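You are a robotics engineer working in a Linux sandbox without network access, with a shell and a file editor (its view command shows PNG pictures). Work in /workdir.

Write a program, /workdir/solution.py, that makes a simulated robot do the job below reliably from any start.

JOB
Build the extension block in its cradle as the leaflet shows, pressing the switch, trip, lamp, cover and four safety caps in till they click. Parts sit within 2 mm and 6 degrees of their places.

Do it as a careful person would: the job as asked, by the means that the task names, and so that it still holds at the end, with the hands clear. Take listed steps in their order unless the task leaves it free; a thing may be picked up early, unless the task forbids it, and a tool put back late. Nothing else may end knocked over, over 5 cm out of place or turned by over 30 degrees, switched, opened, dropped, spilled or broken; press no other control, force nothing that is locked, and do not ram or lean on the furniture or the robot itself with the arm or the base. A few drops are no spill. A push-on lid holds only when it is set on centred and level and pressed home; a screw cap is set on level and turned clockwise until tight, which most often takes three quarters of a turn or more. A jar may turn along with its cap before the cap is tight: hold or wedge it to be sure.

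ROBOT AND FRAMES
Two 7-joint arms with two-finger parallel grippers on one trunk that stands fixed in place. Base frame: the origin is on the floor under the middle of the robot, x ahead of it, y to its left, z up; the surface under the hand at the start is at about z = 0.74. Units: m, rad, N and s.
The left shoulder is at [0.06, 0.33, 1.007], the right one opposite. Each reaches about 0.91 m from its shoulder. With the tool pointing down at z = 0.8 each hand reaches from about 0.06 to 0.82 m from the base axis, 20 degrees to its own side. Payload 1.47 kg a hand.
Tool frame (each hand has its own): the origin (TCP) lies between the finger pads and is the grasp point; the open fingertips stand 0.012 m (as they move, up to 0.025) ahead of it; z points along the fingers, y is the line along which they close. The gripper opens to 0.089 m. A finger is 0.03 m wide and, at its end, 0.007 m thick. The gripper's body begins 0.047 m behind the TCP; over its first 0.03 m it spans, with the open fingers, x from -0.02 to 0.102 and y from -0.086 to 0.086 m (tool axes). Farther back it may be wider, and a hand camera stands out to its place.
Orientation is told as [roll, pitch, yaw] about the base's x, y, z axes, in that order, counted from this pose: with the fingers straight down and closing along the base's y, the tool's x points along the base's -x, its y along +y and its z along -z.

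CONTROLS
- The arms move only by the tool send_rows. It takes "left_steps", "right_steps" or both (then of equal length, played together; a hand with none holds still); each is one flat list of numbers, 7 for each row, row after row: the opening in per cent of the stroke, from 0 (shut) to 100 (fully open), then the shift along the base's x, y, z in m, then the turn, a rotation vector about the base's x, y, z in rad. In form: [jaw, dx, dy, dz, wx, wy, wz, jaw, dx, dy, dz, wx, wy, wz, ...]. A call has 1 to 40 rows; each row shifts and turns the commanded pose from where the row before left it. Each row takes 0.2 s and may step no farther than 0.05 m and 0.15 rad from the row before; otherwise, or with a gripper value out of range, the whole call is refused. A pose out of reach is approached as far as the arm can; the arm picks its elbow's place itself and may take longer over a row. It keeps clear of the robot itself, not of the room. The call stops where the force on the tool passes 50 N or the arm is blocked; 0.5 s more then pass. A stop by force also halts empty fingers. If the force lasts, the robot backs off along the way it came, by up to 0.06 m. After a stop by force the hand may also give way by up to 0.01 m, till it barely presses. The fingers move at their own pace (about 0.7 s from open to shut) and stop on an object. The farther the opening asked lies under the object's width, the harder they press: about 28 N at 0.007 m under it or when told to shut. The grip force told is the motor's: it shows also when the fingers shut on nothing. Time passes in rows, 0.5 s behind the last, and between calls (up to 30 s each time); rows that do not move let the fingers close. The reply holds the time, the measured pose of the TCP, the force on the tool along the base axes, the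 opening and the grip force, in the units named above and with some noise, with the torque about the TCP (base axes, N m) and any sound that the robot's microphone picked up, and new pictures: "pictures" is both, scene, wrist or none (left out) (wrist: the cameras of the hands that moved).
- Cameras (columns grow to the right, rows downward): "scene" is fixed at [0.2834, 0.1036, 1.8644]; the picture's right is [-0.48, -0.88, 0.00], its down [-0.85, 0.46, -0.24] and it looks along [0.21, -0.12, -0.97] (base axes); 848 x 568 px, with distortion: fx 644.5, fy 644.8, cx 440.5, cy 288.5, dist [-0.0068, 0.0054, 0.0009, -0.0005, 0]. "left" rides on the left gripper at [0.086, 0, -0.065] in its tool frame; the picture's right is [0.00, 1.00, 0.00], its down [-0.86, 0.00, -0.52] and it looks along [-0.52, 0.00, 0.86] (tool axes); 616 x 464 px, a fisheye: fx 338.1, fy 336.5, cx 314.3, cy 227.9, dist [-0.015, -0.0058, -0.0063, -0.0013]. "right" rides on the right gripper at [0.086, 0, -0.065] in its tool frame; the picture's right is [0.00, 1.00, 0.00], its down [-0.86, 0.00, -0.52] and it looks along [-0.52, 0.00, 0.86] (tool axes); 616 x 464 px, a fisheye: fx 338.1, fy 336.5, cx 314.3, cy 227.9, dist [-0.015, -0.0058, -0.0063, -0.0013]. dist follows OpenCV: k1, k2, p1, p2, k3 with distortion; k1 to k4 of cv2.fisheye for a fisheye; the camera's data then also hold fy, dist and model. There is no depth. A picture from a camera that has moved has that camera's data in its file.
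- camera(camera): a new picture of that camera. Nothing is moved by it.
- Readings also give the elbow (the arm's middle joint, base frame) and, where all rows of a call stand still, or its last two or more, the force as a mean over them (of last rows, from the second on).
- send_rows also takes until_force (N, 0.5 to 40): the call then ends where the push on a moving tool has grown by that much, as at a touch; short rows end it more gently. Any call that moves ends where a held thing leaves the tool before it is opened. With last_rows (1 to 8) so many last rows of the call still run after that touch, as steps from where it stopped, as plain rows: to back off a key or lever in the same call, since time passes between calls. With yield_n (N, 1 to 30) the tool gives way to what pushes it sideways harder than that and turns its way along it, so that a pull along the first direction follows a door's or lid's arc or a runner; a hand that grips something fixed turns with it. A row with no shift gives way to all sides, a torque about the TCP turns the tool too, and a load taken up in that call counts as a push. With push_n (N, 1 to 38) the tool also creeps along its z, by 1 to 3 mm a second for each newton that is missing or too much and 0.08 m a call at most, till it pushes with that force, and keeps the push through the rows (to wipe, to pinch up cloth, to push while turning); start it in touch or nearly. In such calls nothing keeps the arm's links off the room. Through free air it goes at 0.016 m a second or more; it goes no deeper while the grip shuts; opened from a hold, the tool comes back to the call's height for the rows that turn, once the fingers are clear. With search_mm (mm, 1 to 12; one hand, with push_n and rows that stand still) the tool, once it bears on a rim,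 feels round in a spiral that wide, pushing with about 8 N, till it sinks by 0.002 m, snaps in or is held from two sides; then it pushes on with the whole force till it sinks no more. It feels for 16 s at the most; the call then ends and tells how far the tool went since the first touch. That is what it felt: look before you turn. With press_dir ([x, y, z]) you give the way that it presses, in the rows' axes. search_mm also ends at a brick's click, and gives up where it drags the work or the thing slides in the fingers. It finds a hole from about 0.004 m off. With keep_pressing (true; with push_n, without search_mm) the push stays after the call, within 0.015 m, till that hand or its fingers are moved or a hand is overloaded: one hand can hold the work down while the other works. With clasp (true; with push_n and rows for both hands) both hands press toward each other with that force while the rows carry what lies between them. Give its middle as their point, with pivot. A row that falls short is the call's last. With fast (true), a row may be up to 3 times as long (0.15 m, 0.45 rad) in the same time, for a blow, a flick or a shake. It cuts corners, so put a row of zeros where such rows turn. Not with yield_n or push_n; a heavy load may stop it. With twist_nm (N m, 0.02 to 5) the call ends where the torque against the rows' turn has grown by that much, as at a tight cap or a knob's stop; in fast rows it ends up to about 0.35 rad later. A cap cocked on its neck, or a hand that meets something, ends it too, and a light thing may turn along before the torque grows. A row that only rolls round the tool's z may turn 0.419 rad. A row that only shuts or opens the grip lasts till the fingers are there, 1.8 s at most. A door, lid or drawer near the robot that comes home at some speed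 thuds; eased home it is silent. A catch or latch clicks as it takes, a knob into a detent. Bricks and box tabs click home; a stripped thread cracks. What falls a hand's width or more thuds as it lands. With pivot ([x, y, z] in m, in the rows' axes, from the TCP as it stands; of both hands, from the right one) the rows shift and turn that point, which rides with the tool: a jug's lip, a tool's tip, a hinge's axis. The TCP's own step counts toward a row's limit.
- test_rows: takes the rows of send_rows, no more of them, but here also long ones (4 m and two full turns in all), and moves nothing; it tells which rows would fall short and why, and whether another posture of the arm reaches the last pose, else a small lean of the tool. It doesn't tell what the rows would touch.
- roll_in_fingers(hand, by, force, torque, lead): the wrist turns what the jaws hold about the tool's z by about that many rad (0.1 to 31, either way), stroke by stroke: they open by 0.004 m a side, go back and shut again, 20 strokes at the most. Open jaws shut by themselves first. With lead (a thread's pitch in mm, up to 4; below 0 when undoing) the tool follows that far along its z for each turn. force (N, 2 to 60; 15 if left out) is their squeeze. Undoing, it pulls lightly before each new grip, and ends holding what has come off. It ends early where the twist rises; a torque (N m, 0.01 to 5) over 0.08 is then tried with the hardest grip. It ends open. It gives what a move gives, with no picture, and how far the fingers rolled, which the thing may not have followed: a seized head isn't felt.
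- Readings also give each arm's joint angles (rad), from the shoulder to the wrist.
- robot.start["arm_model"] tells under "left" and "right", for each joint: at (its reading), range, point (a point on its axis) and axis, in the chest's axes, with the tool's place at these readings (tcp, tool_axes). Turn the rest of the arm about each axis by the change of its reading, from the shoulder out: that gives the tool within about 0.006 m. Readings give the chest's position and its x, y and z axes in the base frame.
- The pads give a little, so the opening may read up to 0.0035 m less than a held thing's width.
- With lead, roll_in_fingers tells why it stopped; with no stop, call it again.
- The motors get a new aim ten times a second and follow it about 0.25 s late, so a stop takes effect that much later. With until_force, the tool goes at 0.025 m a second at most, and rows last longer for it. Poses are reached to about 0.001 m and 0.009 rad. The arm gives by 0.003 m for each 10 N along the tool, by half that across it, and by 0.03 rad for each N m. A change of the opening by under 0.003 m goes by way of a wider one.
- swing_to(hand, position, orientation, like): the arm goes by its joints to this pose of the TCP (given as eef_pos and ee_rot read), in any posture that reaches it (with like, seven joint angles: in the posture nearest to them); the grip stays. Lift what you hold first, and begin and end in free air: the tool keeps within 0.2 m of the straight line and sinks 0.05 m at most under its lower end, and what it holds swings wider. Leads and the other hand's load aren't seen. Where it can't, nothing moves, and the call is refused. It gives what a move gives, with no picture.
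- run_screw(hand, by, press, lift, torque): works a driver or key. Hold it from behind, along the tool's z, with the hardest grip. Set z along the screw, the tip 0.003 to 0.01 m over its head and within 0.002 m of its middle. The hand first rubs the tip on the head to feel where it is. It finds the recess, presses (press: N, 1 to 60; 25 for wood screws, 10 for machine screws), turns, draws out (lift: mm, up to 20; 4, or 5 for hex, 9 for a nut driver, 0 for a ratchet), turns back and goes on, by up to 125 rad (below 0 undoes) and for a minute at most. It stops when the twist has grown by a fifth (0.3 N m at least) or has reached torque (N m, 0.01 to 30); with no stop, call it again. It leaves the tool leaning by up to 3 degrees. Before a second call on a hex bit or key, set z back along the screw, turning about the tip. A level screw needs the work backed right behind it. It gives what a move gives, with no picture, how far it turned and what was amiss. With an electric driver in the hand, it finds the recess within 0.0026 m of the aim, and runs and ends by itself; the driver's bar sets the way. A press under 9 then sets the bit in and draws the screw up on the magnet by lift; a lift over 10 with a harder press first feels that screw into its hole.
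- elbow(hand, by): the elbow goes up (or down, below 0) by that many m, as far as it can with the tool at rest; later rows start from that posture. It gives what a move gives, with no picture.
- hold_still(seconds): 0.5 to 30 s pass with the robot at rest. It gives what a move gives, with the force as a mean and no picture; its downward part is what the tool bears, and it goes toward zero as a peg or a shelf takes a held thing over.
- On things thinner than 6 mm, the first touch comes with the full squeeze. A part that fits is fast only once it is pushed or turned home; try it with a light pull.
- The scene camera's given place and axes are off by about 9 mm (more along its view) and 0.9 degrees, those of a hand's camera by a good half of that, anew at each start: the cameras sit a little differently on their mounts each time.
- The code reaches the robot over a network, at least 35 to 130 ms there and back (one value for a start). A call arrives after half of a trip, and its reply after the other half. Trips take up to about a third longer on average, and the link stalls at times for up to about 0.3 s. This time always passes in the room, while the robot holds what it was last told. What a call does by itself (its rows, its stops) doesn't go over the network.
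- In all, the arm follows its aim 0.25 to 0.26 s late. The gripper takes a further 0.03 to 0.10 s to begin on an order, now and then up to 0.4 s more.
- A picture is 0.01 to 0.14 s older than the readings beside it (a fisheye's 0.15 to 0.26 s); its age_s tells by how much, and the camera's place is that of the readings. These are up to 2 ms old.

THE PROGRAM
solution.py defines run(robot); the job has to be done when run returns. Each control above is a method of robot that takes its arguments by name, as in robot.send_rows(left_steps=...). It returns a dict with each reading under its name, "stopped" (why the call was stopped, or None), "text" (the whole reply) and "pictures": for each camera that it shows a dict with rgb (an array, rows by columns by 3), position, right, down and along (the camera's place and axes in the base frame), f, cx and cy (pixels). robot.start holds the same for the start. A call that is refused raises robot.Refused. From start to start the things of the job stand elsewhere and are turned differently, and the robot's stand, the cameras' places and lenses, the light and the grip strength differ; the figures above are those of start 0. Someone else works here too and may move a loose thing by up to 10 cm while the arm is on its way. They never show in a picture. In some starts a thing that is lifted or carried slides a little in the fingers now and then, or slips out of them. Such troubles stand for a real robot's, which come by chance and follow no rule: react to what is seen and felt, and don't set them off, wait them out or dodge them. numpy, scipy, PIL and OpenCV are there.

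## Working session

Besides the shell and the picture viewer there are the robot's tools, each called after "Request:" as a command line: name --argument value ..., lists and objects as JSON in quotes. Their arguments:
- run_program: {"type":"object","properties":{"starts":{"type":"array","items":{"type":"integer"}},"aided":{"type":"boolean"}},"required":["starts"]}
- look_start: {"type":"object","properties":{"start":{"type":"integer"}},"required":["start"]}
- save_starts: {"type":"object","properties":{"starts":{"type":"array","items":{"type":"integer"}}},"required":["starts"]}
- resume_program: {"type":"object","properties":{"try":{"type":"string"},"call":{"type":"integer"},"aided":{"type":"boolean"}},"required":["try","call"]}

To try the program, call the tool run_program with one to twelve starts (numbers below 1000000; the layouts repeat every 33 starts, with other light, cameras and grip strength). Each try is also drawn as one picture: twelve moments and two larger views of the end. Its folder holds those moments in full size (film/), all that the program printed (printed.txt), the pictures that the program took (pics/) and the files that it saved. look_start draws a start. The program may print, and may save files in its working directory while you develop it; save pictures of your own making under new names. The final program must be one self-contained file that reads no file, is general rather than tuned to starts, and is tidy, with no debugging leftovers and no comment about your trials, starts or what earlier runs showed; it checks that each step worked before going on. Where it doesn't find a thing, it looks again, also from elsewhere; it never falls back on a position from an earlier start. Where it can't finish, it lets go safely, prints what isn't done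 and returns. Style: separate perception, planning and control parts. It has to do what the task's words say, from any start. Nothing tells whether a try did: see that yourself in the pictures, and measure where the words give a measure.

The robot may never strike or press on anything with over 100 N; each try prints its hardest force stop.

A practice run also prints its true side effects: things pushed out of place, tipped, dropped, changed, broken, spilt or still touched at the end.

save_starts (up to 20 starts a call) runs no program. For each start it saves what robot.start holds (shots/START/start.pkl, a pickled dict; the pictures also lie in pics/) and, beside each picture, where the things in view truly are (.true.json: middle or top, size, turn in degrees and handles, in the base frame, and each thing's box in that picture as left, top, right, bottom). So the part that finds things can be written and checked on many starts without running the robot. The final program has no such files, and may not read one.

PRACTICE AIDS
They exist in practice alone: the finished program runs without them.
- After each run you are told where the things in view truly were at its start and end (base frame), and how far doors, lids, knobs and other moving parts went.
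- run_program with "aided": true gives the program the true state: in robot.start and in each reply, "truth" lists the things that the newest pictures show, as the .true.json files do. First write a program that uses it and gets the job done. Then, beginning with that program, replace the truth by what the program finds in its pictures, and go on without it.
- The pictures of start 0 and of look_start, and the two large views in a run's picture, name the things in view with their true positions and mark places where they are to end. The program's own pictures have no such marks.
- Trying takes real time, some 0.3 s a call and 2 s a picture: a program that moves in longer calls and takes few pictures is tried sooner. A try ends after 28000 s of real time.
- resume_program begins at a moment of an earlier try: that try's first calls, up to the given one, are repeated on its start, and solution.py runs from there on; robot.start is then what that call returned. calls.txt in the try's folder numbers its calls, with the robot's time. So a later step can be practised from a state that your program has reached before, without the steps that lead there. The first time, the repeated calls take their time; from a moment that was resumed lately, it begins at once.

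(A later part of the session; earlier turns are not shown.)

```bash
cd /workdir; cat src/65_plans* src/67_routes* src/70_hand*
```

```text
# ======================================================================================
# Planning: how a part gets from where it lies to its seat
# ======================================================================================

Stance = collections.namedtuple("Stance", "hand pose tool width")
Stance.__doc__ = "Which hand holds a part, the poses of the part and of the tool, and the width between the pads."
Plan = collections.namedtuple("Plan", "cost pick handover place seats")

REGRASP_COST, HANDOVER_COST, SAME_REST_COST = 4, 5, 15
MEETING_PLACE = np.array([0.44, 0, 0.87])
WITHDRAWAL, PRESS_GAP = 0.11, 0.005


def resembles(tools, other):
    """Which tool poses differ little from another."""
    return (norm(tools[..., :3, 3] - other[:3, 3]) < 0.025) & (np.sum(tools[..., :3, :3] * other[:3, :3], axis=(-1, -2)) > 2.85)


class Station:
    """Where a part is taken up or set down: what that costs for each hand, pose of the part, and grasp."""

    def __init__(self, planner, relief, grasps, poses, easy_tilt, extra=0.0):
        self.arms, self.grasps, self.poses = planner.arms, grasps, np.array(poses)
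        tilts = np.arccos(np.clip(-self.poses[:, 2, :3] @ grasps.poses[:, :3, 2].T, -1, 1))
        self.pose_of, self.grasp_of = np.nonzero(tilts < min(1.1, 2.2 * easy_tilt))
        self.tools = self.poses[self.pose_of] @ grasps.poses[self.grasp_of]
        self.costs = np.array([arm.strain(self.tools) for arm in self.arms])
        self.costs += ((tilts / easy_tilt) ** 2 + extra)[self.pose_of, self.grasp_of]
        near = np.isfinite(self.costs).any(axis=0)
        self.costs[:, near] += relief.crowding(self.tools[near], grasps.widths[self.grasp_of[near]])
        for hand, tool in planner.failures:
            self.costs[hand, resembles(self.tools, tool)] += 2

    def by_grasp(self):
        """The least cost for each hand and grasp."""
        least = np.full((len(self.arms), len(self.grasps.widths)), np.inf)
        for hand, costs in enumerate(self.costs):
            np.minimum.at(least[hand], self.grasp_of, costs)
        return least

    def stance(self, hand, grasp):
        """The best stance with a grasp that the arm can really take; those that it cannot are struck out."""
        options = np.flatnonzero(self.grasp_of == grasp)
        best = options[np.argmin(self.costs[hand, options])]
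        tool = self.tools[best]
        if np.isfinite(self.costs[hand, best]):
            if self.arms[hand].reaches(tool, backed(tool, STANDOFF), shifted(tool, 0.08 * Z)):
                return Stance(hand, self.poses[self.pose_of[best]], tool, self.grasps.widths[grasp])
            self.costs[hand, resembles(self.tools, tool)] = np.inf
        return None


def cheapest(stations, hands=(0, 1)):
    """The cheapest way for one hand to serve all the stations with one grasp: its cost and its stances."""
    for _ in range(60):
        totals = (stations[0].grasps.weakness + sum(station.by_grasp() for station in stations))[list(hands)]
        hand, grasp = np.unravel_index(np.argmin(totals), totals.shape)
        if np.isinf(totals[hand, grasp]):
            break
        stances = [station.stance(hands[hand], grasp) for station in stations]
        if all(stances):
            return totals[hand, grasp], stances
    return np.inf, [None] * len(stations)


class Planner:
    """Chooses hands, grasps and the places in between."""

    def __init__(self, bench, arms):
        self.bench, self.arms = bench, arms
        self.failures = []

    def _source(self, part, relief):
        """A thin part that lies a little askew may also be pinched as if it lay square."""
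        kind, poses, extra = part.kind, [], []
        for pose in part.pose @ kind.twins[:3 if kind.round else 1]:
            poses.append(pose)
            extra.append(0)
            for axis in pose[:3, :3].T[np.abs(pose[2, :3]) < 0.45]:
                square = about(part.centre, shortest_turn(axis, unit(axis * (1, 1, 0)))) @ pose
                if 0.3 * MM < norm(apply(square, kind.shape.corners) - apply(pose, kind.shape.corners)).max() < 0.0035:
                    poses.append(square)
                    extra.append(0.5)
        return Station(self, relief, grasps_of(kind), poses, 0.6, np.c_[extra])

    def _mat(self, kind, rest, near, relief):
        spots = relief.free_spots(kind, rest, near)
        return Station(self, relief, grasps_of(kind), np.reshape(spots, (-1, 4, 4)), 0.6)

    def _direct(self, source, target, extra, seats):
        cost, (pick, place) = cheapest([source, target])
        return Plan(cost + extra, pick, None, place, seats)

    def _handed_over(self, source, target, extra, seats, bound):
        """The best plan under a bound in which one hand takes the part up and the other sets it down."""
        grasps, best = source.grasps, Plan(bound, None, None, None, seats)
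        for giver, taker in ((0, 1), (1, 0)):
            costs = [grasps.weakness + station.by_grasp()[hand] for station, hand in ((source, giver), (target, taker))]
            first, second = (np.argsort(cost)[:800] for cost in costs)
            totals = (costs[0][first, None] + costs[1][second] + extra + HANDOVER_COST).ravel()
            pairs = np.argsort(totals)[:min(np.sum(totals < best.cost), 150000)]
            pairs = np.array([first[pairs // len(second)], second[pairs % len(second)], pairs])
            apart = (pair for some in np.array_split(pairs, pairs.shape[1] // 2000 + 1, axis=1)
                     for pair in some.T[grasps.gaps(*some[:2]) > 0.003])
            for given, taken, pair in itertools.islice(apart, 300):
                pick, place = source.stance(giver, given), target.stance(taker, taken)
                handover = pick and place and self._meeting(pick, place)
                if handover:
                    best = Plan(totals[pair], pick, handover, place, seats)
                    break
        return best if best.pick else best._replace(cost=np.inf)

    def _meeting(self, pick, place):
        """Stances in the air for the two grasps: each hand on its own side, the taker's camera looking down."""
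        grasps = np.array([inverse(stance.pose) @ stance.tool for stance in (pick, place)])
        wrists = backed(grasps, Arm.WRIST)[:, :3, 3]
        level = shortest_turn(unit(wrists[0] - wrists[1]) * (place.hand - pick.hand), Y)
        middle = grasps[:, :3, 3].mean(axis=0)
        rotations = [turn(X * lean) @ turn(Y * roll) @ level for lean in (0, -0.35, 0.35) for roll in np.arange(16) * np.pi / 8]
        poses = np.array([pose_of(rotation, MEETING_PLACE - rotation @ middle) for rotation in rotations])
        tools = poses[:, None] @ grasps
        costs = (tools[:, 1] @ NOMINAL_MOUNT)[:, 2, 2] + np.sum(np.square(1 + tools[:, :, 2, 2]), axis=1)
        costs += sum(self.arms[stance.hand].strain(tools[:, k]) for k, stance in enumerate((pick, place)))
        relief = self.bench.relief()
        lifts = np.max([relief.lift(tools[:, k], hand_cloud(STROKE)) for k in range(2)] + [0 * costs], axis=0)
        for best in np.argsort(costs + 10 * lifts)[:12]:
            pose = shifted(poses[best], lifts[best] * Z)
            stances = [Stance(stance.hand, pose, pose @ grasp, stance.width) for stance, grasp in zip((pick, place), grasps)]
            if all(self.arms[s.hand].reaches(s.tool, backed(s.tool, WITHDRAWAL)) for s in stances):
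                return stances
        return None

    def seat(self, kind, seat, relief):
        grasps = grasps_of(kind)
        return Station(self, relief, grasps, self.bench.shell @ seat @ kind.twins, 0.38, grasps.weakness / 2)

    def plan(self, part, seat):
        """The best next move of a part: into its seat, or else to a place from where it gets there."""
        kind, relief = part.kind, self.bench.relief(but=part)
        source, target = self._source(part, relief), self.seat(kind, seat, relief)
        plans = [self._direct(source, target, 0, True)]
        if plans[0].cost > REGRASP_COST + 3:
            near = (self.bench.shell @ seat)[:2, 3] * (1, 0.5)
            upright = self._mat(kind, kind.rests[0], near, relief)
            extra = REGRASP_COST + cheapest([target])[0]
            plans.append(self._direct(source, upright, extra, False))
            plans.append(self._handed_over(source, target, 0, True, min(plan.cost for plan in plans)))
            plans.append(self._handed_over(source, upright, extra, False, min(plan.cost for plan in plans)))
            if min(plan.cost for plan in plans) > SAME_REST_COST + extra:
                plans.append(self._direct(source, self._mat(kind, kind.nearest_rest(part.pose), near, relief), SAME_REST_COST + extra, False))
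        best = min(plans, key=lambda plan: plan.cost)
        return best if np.isfinite(best.cost) else None

    def clearing(self, part):
        """A plan that takes a part out of the way, to the mat."""
        relief = self.bench.relief(but=part)
        mat = self._mat(part.kind, part.kind.nearest_rest(part.pose), part.centre[:2], self.bench.relief())
        plan = self._direct(self._source(part, relief), mat, 0, False)
        return plan if plan.pick else None

    def release(self, hand, load, width):
        """A stance in which a hand can lay what it holds on the mat."""
        relief, kind = self.bench.relief(), load.kind
        rests = (kind.rests[:, None] @ kind.twins[::max(1, len(kind.twins) // 4)]).reshape(-1, 4, 4)
        hanging = pose_of(TOOL_DOWN) @ load.pose
        hanging = shifted(hanging, -np.r_[kind.centre(hanging)[:2], apply(hanging, kind.shape.corners)[:, 2].min()])
        options = [(shifted(spot, Z * drop), 2 - spot[2, 2] + 500 * drop + 10 * (rest is hanging)) for rest in (*rests, hanging)
                   for spot in relief.free_spots(kind, rest, MEETING_PLACE[:2]) for drop in (0, 0.004)]
        poses, extra = [pose for pose, _ in options], [cost for _, cost in options]
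        grasp = Grasps([(inverse(load.pose), width, 0)])
        return cheapest([Station(self, relief, grasp, np.reshape(poses, (-1, 4, 4)), 0.6, np.c_[extra])], (hand,))[1][0]

    def pressing(self, point):
        """A stance in which shut fingers press straight down on a point of what is seated."""
        grasp = Grasps([(pose_of(TOOL_DOWN, fingertip_lead(0) * Z), 0, 0)])
        poses = shifted(turned_copies(pose_of(self.bench.shell[:3, :3]), 12), point + PRESS_GAP * Z)
        return cheapest([Station(self, self.bench.relief(), grasp, poses, 0.6)])[1][0]

    def spare(self, part, stance):
        """How much wider than a part the jaws should open as they come in."""
        spares = np.array([0.012, 0.008, LEAST_SPARE]).clip(0, STROKE - stance.width)
        crowding = self.bench.relief(but=part).crowding(np.array([stance.tool] * 3), np.full(3, stance.width), spares)
        return spares[np.argmin(crowding + (0, 0.4, 1.6))]


# ======================================================================================
# Planning: ways through the air, and places to look from
# ======================================================================================

STRIDE = 0.04


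def route(arm, joints, start, goal, cloud, relief):
    """A rise, and a way from there over everything to the goal; None where the arm cannot follow."""
    posture = arm.posture(goal)
    if posture is None:
        return None
    blend, angle = arm.attitudes(start, joints, goal, posture)
    ways = []
    for pull in (0, 0.08, 0.18):
        first, last = (shifted(pose, -X * np.clip(pose[0, 3] - 0.45, 0, pull)) for pose in (start, goal))
        way = last[:3, 3] - first[:3, 3]
        shares = np.linspace(0, 1, 2 + int(max(norm(way) / STRIDE, angle / 0.115)))
        poses = [pose_of(blend(share), first[:3, 3] + share * way) for share in shares]
        poses = np.array([start, *line(start, first, STRIDE), *poses, *line(last, goal, STRIDE)] if pull else poses)
        lifts = relief.lift(poses, cloud)
        poses[:, 2, 3] = poses[:, 2, 3].clip((poses[:, 2, 3] + lifts)[lifts > 0].max(initial=0))
        ways.append((lifts.max().clip(0) + 0.3 * pull, poses))
    for _, poses in sorted(ways, key=lambda way: way[0]):
        rise = line(start, poses[0], 0.025) if poses[0, 2, 3] > start[2, 3] else []
        onward = list(poses[1:]) + ([poses[-1], *line(poses[-1], goal, 0.025)] if poses[-1, 2, 3] > goal[2, 3] else [])
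        if arm.follows(rise + onward, joints) is not None:
            return rise, onward
    return None


def camera_pose(point, distance, rotation):
    """The tool pose with that attitude from which the camera looks straight at a point."""
    return pose_of(rotation, point - rotation @ apply(NOMINAL_MOUNT, distance * Z))


def viewpoints(arm, relief, point, distance, heading):
    """Two tool poses that see a point from different sides, the first from near a heading."""
    bearing = np.arctan2(*(point - arm.shoulder)[1::-1])
    looks = np.array(list(itertools.product(np.array([0.4, 1.0, 1.7, 2.3, 2.9, -2.3, -1.7, -1.0, -0.4]),
                                            (0, -0.3, -0.55, 0.3), (0, 0.03, 0.07))))
    tools = np.array([camera_pose(point, distance + farther, attitude(bearing + arm.outward * yaw, pitch))
                      for yaw, pitch, farther in looks])
    costs = arm.strain(tools) / 2 + 2 * np.abs(looks[:, 1]) + 20 * looks[:, 2]
    costs[relief.lift(tools, hand_cloud(STROKE), aside=12, above=12) > 0] = np.inf
    chosen, wishes = [], 0.5 * np.abs(np.angle(np.exp(1j * (looks[:, 0] - heading))))
    for _ in range(2):
        best = next((k for k in np.argsort(costs + wishes)[:30] if np.isfinite(costs[k]) and arm.reaches(tools[k])), None)
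        if best is not None:
            chosen.append(tools[best])
            wishes = 2.5 * np.abs(np.abs(looks[:, 0] - looks[best, 0]) - 1.3)
    return chosen


# ======================================================================================
# Control: the hands
# ======================================================================================

SHUT = 0.0015
ROW_GRAIN = np.repeat([1e-4, 1e-3], 3)  # rows are sent in steps that the robot takes without rounding


class Setback(Exception):
    """A step did not work out; the scene has to be looked at again."""


class Link:
    """The robot, with its latest readings and how many latches it has heard take and let go."""

    def __init__(self, robot):
        self.robot, self.readings = robot, robot.start
        self.clicks = self.pops = 0

    def call(self, control, **arguments):
        try:
            self.readings = getattr(self.robot, control)(**arguments)
        except self.robot.Refused as refusal:
            raise Setback(f"{control} was refused: {refusal}") from None
        sounds = str(self.readings.get("heard"))
        self.clicks += sounds.count("snap") + sounds.count("click")
        self.pops += sounds.count("pop")
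        return self.readings


class Hand:
    """Moves one tool and keeps track of the pose and opening that it was told, and of what it holds."""

    def __init__(self, link, index):
        self.link, self.index, self.side = link, index, ("left", "right")[index]
        self.arm = Arm(link.robot.start, self.side)
        self.mount = NOMINAL_MOUNT
        self.aim, self.jaw, self.load = self.pose, STROKE, None

    @property
    def pose(self):
        return tool_pose(self.link.readings, self.side)

    @property
    def joints(self):
        return np.array(self.link.readings[f"{self.side}_joint angles"])

    @property
    def opening(self):
        return self.link.readings[f"{self.side}_width"]

    def look(self):
        """A picture at rest. The pose that is read with it keeps the aim from drifting."""
        self.follow([self.aim] * 2, pictures="wrist")
        miss = step_between(self.aim, self.pose)
        self.aim = nudged(self.aim, miss * (1 if norm(miss[:3]) > 0.004 else 0.1))
        return View(self.link.readings["pictures"][self.side], self.pose, self.opening, self.mount)

    def set_jaw(self, opening):
        self.jaw = min(opening, STROKE)
        self.follow([self.aim])

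    def follow(self, poses, **options):
        """Sends the tool through the poses, a row each. Tells whether it came to the last."""
        for first in range(0, len(poses), 40):
            rows = []
            for pose in poses[first:first + 40]:
                step = np.round(step_between(self.aim, pose) / ROW_GRAIN) * ROW_GRAIN
                rows += [100 * self.jaw / STROKE, *step.tolist()]
                self.aim = nudged(self.aim, step)
            reply = self.link.call("send_rows", **{f"{self.side}_steps": rows}, **options)
            arrived = not reply["stopped"] and "out of reach" not in reply["text"]
            if not arrived:
                self.aim = self.pose
            if self.load and self.opening < SHUT:
                raise Setback(f"the {self.load.kind.name} slipped out of the fingers")
            if not arrived:
                return False
        return True

    def glide(self, goal, step=0.025, **options):
        """A straight move, by at most `step` a row."""
        return self.follow(line(self.aim, goal, step), **options)

    def swing(self, goal):
        angles = Rotation.from_matrix(goal[:3, :3] @ TOOL_DOWN).as_euler("xyz")
        posture = self.arm.posture(goal)
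        self.link.call("swing_to", hand=self.side, position=goal[:3, 3].tolist(), orientation=angles.tolist(),
                       **({} if posture is None else {"like": posture.tolist()}))
        self.aim = self.pose


class Mover:
    """Takes a hand across the bench while the other one waits at its side."""

    def __init__(self, hands, bench, planner):
        self.hands, self.bench, self.planner = hands, bench, planner

    def parking(self, hand):
        return pose_of(attitude(1.2 * hand.arm.outward), (0.33, 0.5 * hand.arm.outward, 0.97))

    def parked(self, hand):
        return norm(hand.aim[:3, 3] - self.parking(hand)[:3, 3]) < 0.02

    def park(self, hand):
        if not self.parked(hand):
            self.travel(hand, self.parking(hand), alone=False)

    def travel(self, hand, goal, jaw=None, alone=True):
        """Goes to a pose, and sets the jaws on the way. A posture out of reach of rows is taken in open air."""
        if alone:
            self.park(self.hands[1 - hand.index])
        if not self._go(hand, goal, jaw):
            open_air = (0.42, 0.25 * hand.arm.outward, 0.98)
            if not self._go(hand, pose_of(hand.aim[:3, :3], open_air), None):
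                hand.glide(shifted(hand.aim, Z * max(0, 0.95 - hand.aim[2, 3])))
            hand.swing(pose_of(goal[:3, :3], open_air))
            if not self._go(hand, goal, jaw):
                self.planner.failures.append((hand.index, goal))
                raise Setback(f"the {hand.side} arm found no way to its goal")

    def _go(self, hand, goal, jaw):
        other, jaw = self.hands[1 - hand.index], hand.jaw if jaw is None else jaw
        cloud = np.vstack([hand_cloud(hand.opening, hand.load), hand_cloud(max(jaw, hand.opening * bool(hand.load)))])
        way = route(hand.arm, hand.joints, hand.aim, goal, cloud, self.bench.relief(also=gripper(other.aim, other.opening)))
        if way is None or not hand.follow(way[0]):
            return False
        hand.jaw = jaw
        return hand.follow(way[1])
```

```bash
cd /workdir; cat src/75_scout* src/45_search*
```

```text
# ======================================================================================
# Control: going to look
# ======================================================================================

# The point looked at (y outward), the tool's pitch and the camera's distance.
SURVEY_LOOKS = ((0.48, 0.35, 0.45, 0.26), (0.73, 0.35, 0.05, 0.28), (0.73, 0.11, 0.05, 0.28), (0.48, 0.11, 0.45, 0.26))
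# The tool's yaw and pitch, the camera's distance, the jaws' opening, and how far along the shell it looks.
CALIBRATION_LOOKS = ((0, 0.45, 0.2, 0.089, 0.08), (0, -0.15, 0.16, 0.045, -0.07), (1.57, 0, 0.17, 0.02, 0.06),
                     (2.9, 0.3, 0.17, 0.066, -0.03), (4.5, 0.3, 0.19, 0.03, 0.04))
SEARCH_POINTS = [np.array([x, y, TABLE_TOP]) for x in (0.42, 0.62, 0.78) for y in (0, 0.22, -0.22, 0.44, -0.44)]


class Scout:
    """Moves the cameras to where they are needed and keeps the picture of the bench up to date."""

    def __init__(self, hands, bench, mover):
        self.hands, self.bench, self.mover = hands, bench, mover
        self.heading = 0.4

    def _look_from(self, hand, tools, jaw=STROKE):
        """The view from the first of some poses that the arm reaches, as a list of one or none."""
        for tool in tools:
            if hand.arm.posture(tool) is not None:
                self.mover.travel(hand, tool, jaw)
                return [hand.look()]
        return []

    def _look_at(self, point, distance):
        """Views of a point from two sides, by the hand that is nearer or out already."""
        relief = self.bench.relief()
        for hand in sorted(self.hands, key=lambda h: 0.12 * self.mover.parked(h) - h.arm.outward * point[1]):
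            tools = viewpoints(hand.arm, relief, point, distance, self.heading)
            if tools:
                return [view for tool in tools for view in self._look_from(hand, [tool])]
        return []

    def _finder(self, views):
        return Finder([Evidence(view, self.bench.shell) for view in views], self.bench.shell)

    def survey(self):
        """Finds the shell, trues up both cameras on it, and then finds everything else."""
        bench, views, shells = self.bench, [], []
        for hand in self.hands:
            own = []
            for x, y, pitch, distance in SURVEY_LOOKS:
                point = np.array([x, y * hand.arm.outward, BOARD_TOP])
                yaw = np.arctan2(*(point - hand.arm.shoulder)[1::-1]) + self.heading * hand.arm.outward
                own += self._look_from(hand, [camera_pose(point, distance, attitude(yaw, p)) for p in (pitch, pitch - 0.25)])
            shells.append(self._calibrate(hand, shells[0] if shells else self._finder(own).find_shell()))
            bench.shell = nudged(shells[0], step_between(shells[0], shells[-1]) / 2)
            for view in own:
                view.set_mount(hand.mount)
            views += own
        finder = self._finder(views)
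        bench.leaflet = finder.find_leaflet()
        finder.blank([(LEAFLET, bench.leaflet)])
        bench.loose = finder.take_stock(bench.missing())
        bench.clutter = finder.clutter()

    def _calibrate(self, hand, shell):
        views, outward = [], hand.arm.outward
        for yaw, pitch, distance, jaw, along in CALIBRATION_LOOKS:
            point = shell[:3, 3] + (0, along * outward, 0.008)
            views += self._look_from(hand, [camera_pose(point, distance, attitude(outward * yaw + s, pitch)) for s in (0, 0.3, -0.3)], jaw)
        mount, shell, share = max((calibrate(views, start) for start in shell @ SHELL_KIND.twins), key=lambda fit: fit[2])
        if share < 0.5:
            raise Setback("the shell was not made out")
        hand.mount = mount
        return shell

    def search(self, kind):
        """Looks for a part whose place is not known: first where it was last, then everywhere."""
        bench = self.bench
        last = bench.last_seen.get(kind)
        for point in SEARCH_POINTS if last is None else [last, *sorted(SEARCH_POINTS, key=lambda p: norm(p - last))]:
            views = self._look_at(point, 0.22)
            if views:
                finder = self._finder(views)
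                finder.blank([(LEAFLET, bench.leaflet), *bench.parts()])
                bench.loose += finder.take_stock(bench.missing(), (point[:2] - 0.16, point[:2] + 0.16))
            if any(part.kind is kind for part in bench.loose):
                return
        raise Setback(f"no {kind.name} was found")

    def inspect(self, part):
        """Finds the exact pose of a part and of its neighbours. Gives the finder for a last look."""
        bench = self.bench
        finder = self._finder(self._look_at(part.centre, 0.14 + 0.25 * part.kind.shape.size[0]))
        finder.blank([(LEAFLET, bench.leaflet)])
        for other in bench.loose:
            if other is not part and norm(other.centre - part.centre) < 0.05 + (other.kind.shape.size[0] + part.kind.shape.size[0]) / 2:
                sighting = finder.fit(other.kind, other.pose)
                if sighting.trust > 1 and sighting.seen > 1500:
                    other.pose = finder.settle(sighting).pose
        finder.blank(bench.parts(but=part))
        sighting = finder.identify(part, 0.04) if finder.sights else None
        if sighting is None:
            bench.lose(part)
            raise Setback(f"the {part.kind.name} is not where it was")
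        part.pose = sighting.pose
        return finder

    def recheck(self, part, hand, finder):
        """A last look from just above a part. Gives the small motion by which its pose was corrected."""
        kind, before, last = part.kind, part.pose, self._finder([hand.look()])
        last.blank([(LEAFLET, self.bench.leaflet), *self.bench.parts(but=part)])
        finder = Finder(finder.sights + last.sights, finder.shell)
        part.pose = kind.nearest_twin(finder.confirm(finder.fit(kind, before, FINE)).pose, before)
        distance, angle = kind.offset(part.pose, before)
        if distance > 0.004 or angle > 0.2 or last.fit(kind, part.pose, FINE).trust < 0.8:
            raise Setback(f"the {kind.name} does not lie as it seemed to")
        return part.pose @ inverse(before)

    def check_load(self, hand, helper=None):
        """Finds how a part lies in the fingers, and trues up the shell behind it. Tells whether the part has slid."""
        load, views = hand.load, [each.look() for each in (hand, helper) if each]
        finder, tool = self._finder(views), views[0].tool
        if helper:
            finder.sights[0].blank(jaws(views[1].tool, views[1].opening))
            finder.sights[1].blank(jaws(tool, views[0].opening))
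        seen = inverse(tool) @ finder.find_held(load.kind, tool @ load.pose, tool).pose
        slid = norm(apply(seen, load.kind.shape.corners) - apply(load.pose, load.kind.shape.corners)).max() > 0.0025
        load.pose = nudged(load.pose, step_between(load.pose, seen) * (1 if slid else 0.5))
        if not helper:
            self._track(finder, [(load.kind.shape, tool @ load.pose)])
        return slid

    def _outside(self):
        """What shows of the block, with its place in the shell's frame."""
        return (COVER, COVER_KIND.seats[0]) if self.bench.covered else (SHELL, np.eye(4))

    def _track(self, finder, also=()):
        """Trues up the shell's pose, since the board can slide. Tells whether the block was made out."""
        bench, (shape, place) = self.bench, self._outside()
        others = [body for body in bench.parts() if body[0] is not shape]
        pose, found, share = finder.follow(shape, bench.shell @ place, [*others, *also])
        if found < 100 or share < 0.48:
            return False
        step = step_between(bench.shell, pose @ inverse(place))
        bench.shell = nudged(bench.shell, step * (1 - 1 / (1 + found / 400 + (norm(step[:3]) / 0.0009) ** 4)))
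        return True

    def _sits(self, finder, kind, seat):
        goal = self.bench.shell @ seat
        sighting = finder.find_seated(kind, goal, [(SHELL, self.bench.shell), *self.bench.parts(but=seat)])
        distance, angle = kind.offset(sighting.pose, goal)
        return sighting.rim + sighting.sharp > 0.8 and distance < 0.002 and angle < 0.11

    def check_seat(self, kind, seat):
        """Whether a part is seen in its seat by the hand that has just left it, or else from two other sides."""
        views = [min(self.hands, key=self.mover.parked).look()]
        for again in (False, True):
            if again:
                views = self._look_at(kind.centre(self.bench.shell @ seat), 0.15 + 0.25 * kind.shape.size[0])
            finder = self._finder(views)
            if views and self._track(finder) and self._sits(finder, kind, seat):
                return True
        return False

    def audit(self):
        """Looks the block over from end to end. Gives those of its unlatched parts that are not seen in their seats."""
        bench = self.bench
        finder = self._finder([view for x in (-0.08, 0.05) for view in self._look_at(apply(bench.shell, x * X + 0.02 * Z), 0.17)])
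        if not (finder.sights and self._track(finder)):
            self._find_block()
            raise Setback("the block was not where it had been")
        return [(kind, seat) for kind, seat in bench.seated
                if not (bench.covered or kind.clicks or kind.slender or self._sits(finder, kind, seat))]

    def _find_block(self):
        """Looks for a block that has been moved a good way."""
        bench, (shape, place) = self.bench, self._outside()
        views, steps = self._look_at(bench.shell[:3, 3], 0.3), np.arange(-0.12, 0.13, 0.02)
        finder = Finder([Evidence(view) for view in views], None)
        pose = finder.find_upright(COVER_KIND if bench.covered else SHELL_KIND, bench.shell @ place, steps, steps, 4 * steps)
        if views and finder.follow(shape, pose, ())[2] > 0.35:
            bench.shell = finder.follow(shape, pose, ())[0] @ inverse(place)


# ======================================================================================
# Perception: finding things
# ======================================================================================

WORK_AREA = ((0.26, -0.62), (0.97, 0.62))


def ground_level(shell, points):
    """The height of the board or the table under points."""
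    if shell is None:
        return np.full(points.shape[:-1], BOARD_TOP)
    return np.where(BOARD_SLAB.covers(apply(inverse(shell), points)), shell[2, 3], TABLE_TOP)


class Finder:
    """Searches a few sights for the things that lie on the bench."""

    CELL = 0.003

    def __init__(self, sights, shell):
        self.sights, self.shell = sights, shell
        self.random = np.random.default_rng(0)

    def blank(self, bodies):
        for sight in self.sights:
            sight.blank(bodies)

    def consensus(self, area, colours, height):
        """A grid of points that high over the ground, and the share of the sights that see these colours there."""
        points = np.mgrid[area[0][0]:area[1][0]:self.CELL, area[0][1]:area[1][1]:self.CELL, 0:1][..., 0].transpose(1, 2, 0)
        points = points.astype(np.float32)
        points[..., 2] = ground_level(self.shell, points) + height
        sums, weights = np.zeros((2, *points.shape[:2]))
        for sight in self.sights:
            evidence, open_to_view = sight.at(points, np.array(colours)[:, None, None])
            weight = open_to_view * (0.25 / norm(points - sight.view.eye)) ** 4
            sums += weight * evidence.max(axis=0).clip(0)
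            weights += weight
        return points, sums / (weights + 0.03)

    def _seeds(self, kind, area, count):
        """Places where the colours of a kind stand out."""
        points, values = self.consensus(area, [c for c in kind.shape.colours if c != HOLE], 0.007)
        spacing = int(max(0.009, 0.12 * kind.shape.size.max()) / self.CELL)
        blur = 0.28 * np.median(kind.shape.size) / self.CELL
        values = cv2.GaussianBlur(values, (0, 0), blur) - cv2.GaussianBlur(values, (0, 0), 4 * blur)
        peaks = (values == cv2.dilate(values, np.ones((2 * spacing + 1,) * 2))) & (values > 0.04)
        return points[peaks][np.argsort(-values[peaks])][:count]

    def climb(self, kind, poses, scales, level, tries=24, stride=1):
        """Improves each pose by random steps of shrinking size, along the ground or in every way."""
        shape = kind.shape
        arms = np.sqrt(shape.size @ shape.size - shape.size ** 2) / 2
        spread = np.r_[0.002 + 0.08 * shape.size, 0.005 / arms]
        for scale in scales:
            steps = self.random.normal(size=(len(poses), tries, 6)) * spread * scale
            steps *= self.random.random(steps.shape) < 0.6
            steps[:, 0] = 0
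            steps = steps.reshape(len(poses), -1, 3) @ np.swapaxes(poses[:, :3, :3], 1, 2)
            steps = steps.reshape(-1, 6) * ((1, 1, 0, 0, 0, 1) if level else 1)
            trials = np.repeat(poses, tries, axis=0)
            centres = apply_all(trials, shape.middle[None])[:, 0]
            trials[:, :3, :3] = Rotation.from_rotvec(steps[:, 3:]).as_matrix() @ trials[:, :3, :3]
            trials[:, :3, 3] = centres + steps[:, :3] - trials[:, :3, :3] @ shape.middle
            net = coverage(self.sights, kind, trials, stride)[0].reshape(len(poses), tries)
            poses = trials.reshape(len(poses), tries, 4, 4)[np.arange(len(poses)), net.argmax(axis=1)]
        return poses, net.max(axis=1)

    def _guesses(self, kind, seeds, sectors):
        """For each seed and way of lying, the best turn within each of some sectors."""
        count = sectors * math.ceil(np.clip(kind.shape.size.max() / 0.003, 12, 48) / sectors)
        poses = np.array([shifted(turned_copies(rest, count), (*seed[:2], ground_level(self.shell, seed)))
                          for seed in seeds for rest in kind.rests]).reshape(-1, count // sectors, 4, 4)
        net = coverage(self.sights, kind, poses.reshape(-1, 4, 4), stride=3)[0].reshape(poses.shape[:2])
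        return poses[np.arange(len(poses)), net.argmax(axis=1)]

    def spot(self, kind, area, count):
        """Rough poses of a kind at the likeliest few places of an area."""
        seeds = self._seeds(kind, area, 60)
        if len(seeds) == 0:
            return []
        poses = self._guesses(kind, seeds, 2).reshape(len(seeds), -1, 4, 4)
        for scales, level, places, each in (((1.5, 1), True, 30, 4), ((2, 1.5, 1, 0.7), True, 16, 2), ((1, 0.7, 0.5), False, 16, 1)):
            moved, net = self.climb(kind, poses.reshape(-1, 4, 4), scales, level, stride=3)
            net = net.reshape(poses.shape[:2])
            kept = np.argsort(-net.max(axis=1))[:places, None]
            kept = kept, np.argsort(-net[kept[:, 0]], axis=1)[:, :each]
            poses, net = moved.reshape(poses.shape)[kept], net[kept]
        found = []
        for pose in poses[net > 0]:
            if not any(kind.overlaps(other, pose) for other in found):
                found.append(pose)
        return found[:count]

    def _showing(self, kind, pose):
        return [sight for sight in self.sights if coverage([sight], kind, pose[None])[1][0] > 20] or self.sights

    def fit(self, kind, pose, reaches=COARSE_TO_FINE[1:]):
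        """The sighting nearest to a rough pose."""
        sights = self._showing(kind, pose)
        return Sighting(sights, kind, refine(sights, kind.shape, pose, FREE, reaches))

    def settle(self, free):
        """A sighting made to lie level on the ground, unless the part clearly leans on something."""
        kind, sights = free.kind, self._showing(free.kind, free.pose)
        level = shifted(kind.nearest_rest(free.pose), (*free.centre[:2], ground_level(self.shell, free.centre)))
        if kind.slender:
            leaning = about(kind.centre(level), shortest_turn(level[:3, 0], free.pose[:3, 0])) @ level
            leaning = shifted(leaning, free.centre - kind.centre(level))
            free = Sighting(sights, kind, refine(sights, kind.shape, leaning, turned_spring(UNROLLED, leaning), (4, *FINE)))
        level = Sighting(sights, kind, refine(sights, kind.shape, level, LEVEL, FINE))
        apart = norm(apply(level.pose, kind.shape.corners) - apply(free.pose, kind.shape.corners)).max()
        if level.merit > free.merit * (0.9 if apart < 0.003 else 0.98):
            return level
        free.pose = shifted(free.pose, Z * max(0, TABLE_TOP - apply(free.pose, kind.shape.corners)[:, 2].min()))
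        return free

    def _fit_best(self, kind, poses, count):
        """Sightings from those poses that have enough colour for them and differ in attitude."""
        net, rivals = coverage(self.sights, kind, np.array(poses))[0], []
        for k in np.argsort(-net):
            if net[k] >= net.max() - 0.4 * abs(net.max()) and all(kind.offset(poses[k], r)[1] > 0.25 for r in rivals):
                rivals.append(poses[k])
        return [self.fit(kind, rival) for rival in rivals[:count]]

    def examine(self, kind, pose):
        """Tries every way of lying at the place of a rough pose; gives the best sighting."""
        level = self._guesses(kind, [kind.centre(pose)], 4)
        level = self.climb(kind, level, (1.5, 1, 0.7, 0.5, 0.4, 0.3), level=True, stride=2)[0]
        loose = self.climb(kind, np.array([pose, *level]), (1, 1, 0.7, 0.7, 0.5, 0.4, 0.3, 0.2), level=False, stride=2)[0]
        return self.confirm(max(self._fit_best(kind, [pose, *level, *loose], 8), key=Sighting.rank))

    def identify(self, part, radius):
        """The best sighting of a part at or near the place where it was last, or None."""
        kind, place = part.kind, part.centre[:2]
        others = [pose for pose in self.spot(kind, (place - radius, place + radius), 2) if kind.offset(pose, part.pose)[0] > 0.006]
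        sightings = [self.examine(kind, pose) for pose in (part.pose, *others)]
        sightings = [s for s in sightings if s.trust > 1 and norm(s.centre[:2] - place) < 1.5 * radius]
        return max(sightings, key=Sighting.rank, default=None)

    def confirm(self, sighting):
        """The best of a sighting and those attitudes that look much like it."""
        others = self._fit_best(sighting.kind, [sighting.pose @ flip for flip in sighting.kind.lookalikes], 8)
        return self.settle(max(sighting, *others, key=Sighting.rank))

    def take_stock(self, wanted, area=WORK_AREA):
        """Sightings of the kinds in a list, big ones first; what is found hides what is behind it."""
        wanted, found = list(wanted), []
        for least_skin in (0.02, 0.003, 0, 0):
            kinds = [kind for kind in KINDS if kind in wanted and kind.shape.skin_areas.sum() > least_skin]
            rivals = [self.fit(kind, pose) for kind in kinds for pose in self.spot(kind, area, wanted.count(kind) + 3)]
            for rival in sorted(rivals, key=lambda sighting: -sighting.quality):
                if rival.kind in wanted and rival.trust > 0.6 \
                        and coverage(self.sights, rival.kind, rival.pose[None])[1][0] > 0.5 * rival.seen:
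                    sighting = self.examine(rival.kind, rival.pose)
                    if sighting.trust > 1:
                        wanted.remove(sighting.kind)
                        found.append(sighting)
                        self.blank([sighting.body])
        return found

    def find_held(self, kind, pose, tool):
        """A part in the fingers, which may have slid between the pads. It lies in their shade, so edges alone count."""
        spring = turned_spring(IN_HAND, tool)
        slides = [(0, 0, 0), *(np.vstack([np.eye(3), -np.eye(3)]) * (0.005, 0.005, 0.25))]
        starts = [tool @ pose_of(turn(Y * angle), (x, 0, z)) @ inverse(tool) @ pose for x, z, angle in slides]
        unmoved, *slid = [Sighting(self.sights, kind, refine(self.sights, kind.shape, start, spring, reaches))
                          for start, reaches in [(pose, FINE), *((start, COARSE_TO_FINE) for start in starts)]]
        best = max(slid, key=lambda sighting: sighting.edges)
        return best if best.edges > 1.2 * unmoved.edges else unmoved

    def _hide_behind(self, bodies):
        for sight in self.sights:
            sight.blockers = bodies

    def find_seated(self, kind, pose, surroundings):
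        """A part at or near its seat, where other things hide some of it."""
        self._hide_behind(surroundings)
        return Sighting(self.sights, kind, refine(self.sights, kind.shape, pose, NEAR_SEAT, FINE))

    def follow(self, shape, pose, surroundings):
        """A big level thing that may have shifted: its pose, how many of its edge points were found, and their share."""
        def fitted(start):
            fit = refine(self.sights, shape, start, PLANAR, FINE)
            found = np.concatenate([matched_edges(sight, shape, fit, 2).found(1.0) for sight in self.sights])
            return fit, found.sum(), found.sum() / (len(found) + 1)

        self._hide_behind(surroundings)
        fits = [fitted(pose)]
        if fits[0][2] < 0.62:
            rough = refine(self.sights, shape, pose, PLANAR, (20, 12, 8, 4))
            fits += [fitted(shifted(rough, 0.0013 * way)) for way in (0, X, -X, Y, -Y)]
        return max(fits, key=lambda fit: fit[1])

    def clutter(self):
        """Points on top of whatever else lies about, such as cords and plugs."""
        points, taken = [], True
        for height in (0.004, 0.014):
            grid, share = self.consensus(WORK_AREA, [NOT_GROUND], height)
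            taken = taken & (cv2.morphologyEx(share, cv2.MORPH_OPEN, np.ones((2, 2))) > 0.6)
            points.append(grid[taken] + height * Z)
        return np.vstack(points)

    def find_shell(self):
        """The shell lies on the board; which end is which is left open."""
        return self.find_upright(SHELL_KIND, pose_of(position=BOARD_TOP * Z), np.arange(0.36, 0.76, 0.02),
                                 np.arange(-0.36, 0.37, 0.04), np.arange(20) * np.pi / 20)

    def find_upright(self, kind, frame, x, y, yaws):
        """The best level pose of a big thing, from a grid of places and turns in a frame."""
        poses = np.array([frame @ pose_of(rotation, (*place, 0)) for rotation in map(turn, np.outer(yaws, Z))
                          for place in itertools.product(x, y)])
        poses = poses[np.argsort(-coverage(self.sights, kind, poses)[0])[:8]]
        poses, net = self.climb(kind, poses, (1, 1, 0.7, 0.5, 0.4, 0.3), level=True)
        return poses[np.argmax(net)]

    def find_leaflet(self):
        """The leaflet stands behind the board and faces it."""
        pose = self.find_upright(LEAFLET_KIND, shifted(self.shell, Z * (TABLE_TOP - BOARD_TOP)),
                                 np.arange(-0.3, 0.3, 0.03), np.arange(0.19, 0.36, 0.01), np.arange(-0.2, 0.21, 0.05))
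        return refine(self.sights, LEAFLET, pose, LEVEL, (25, 15, 9, 6, 4))
```

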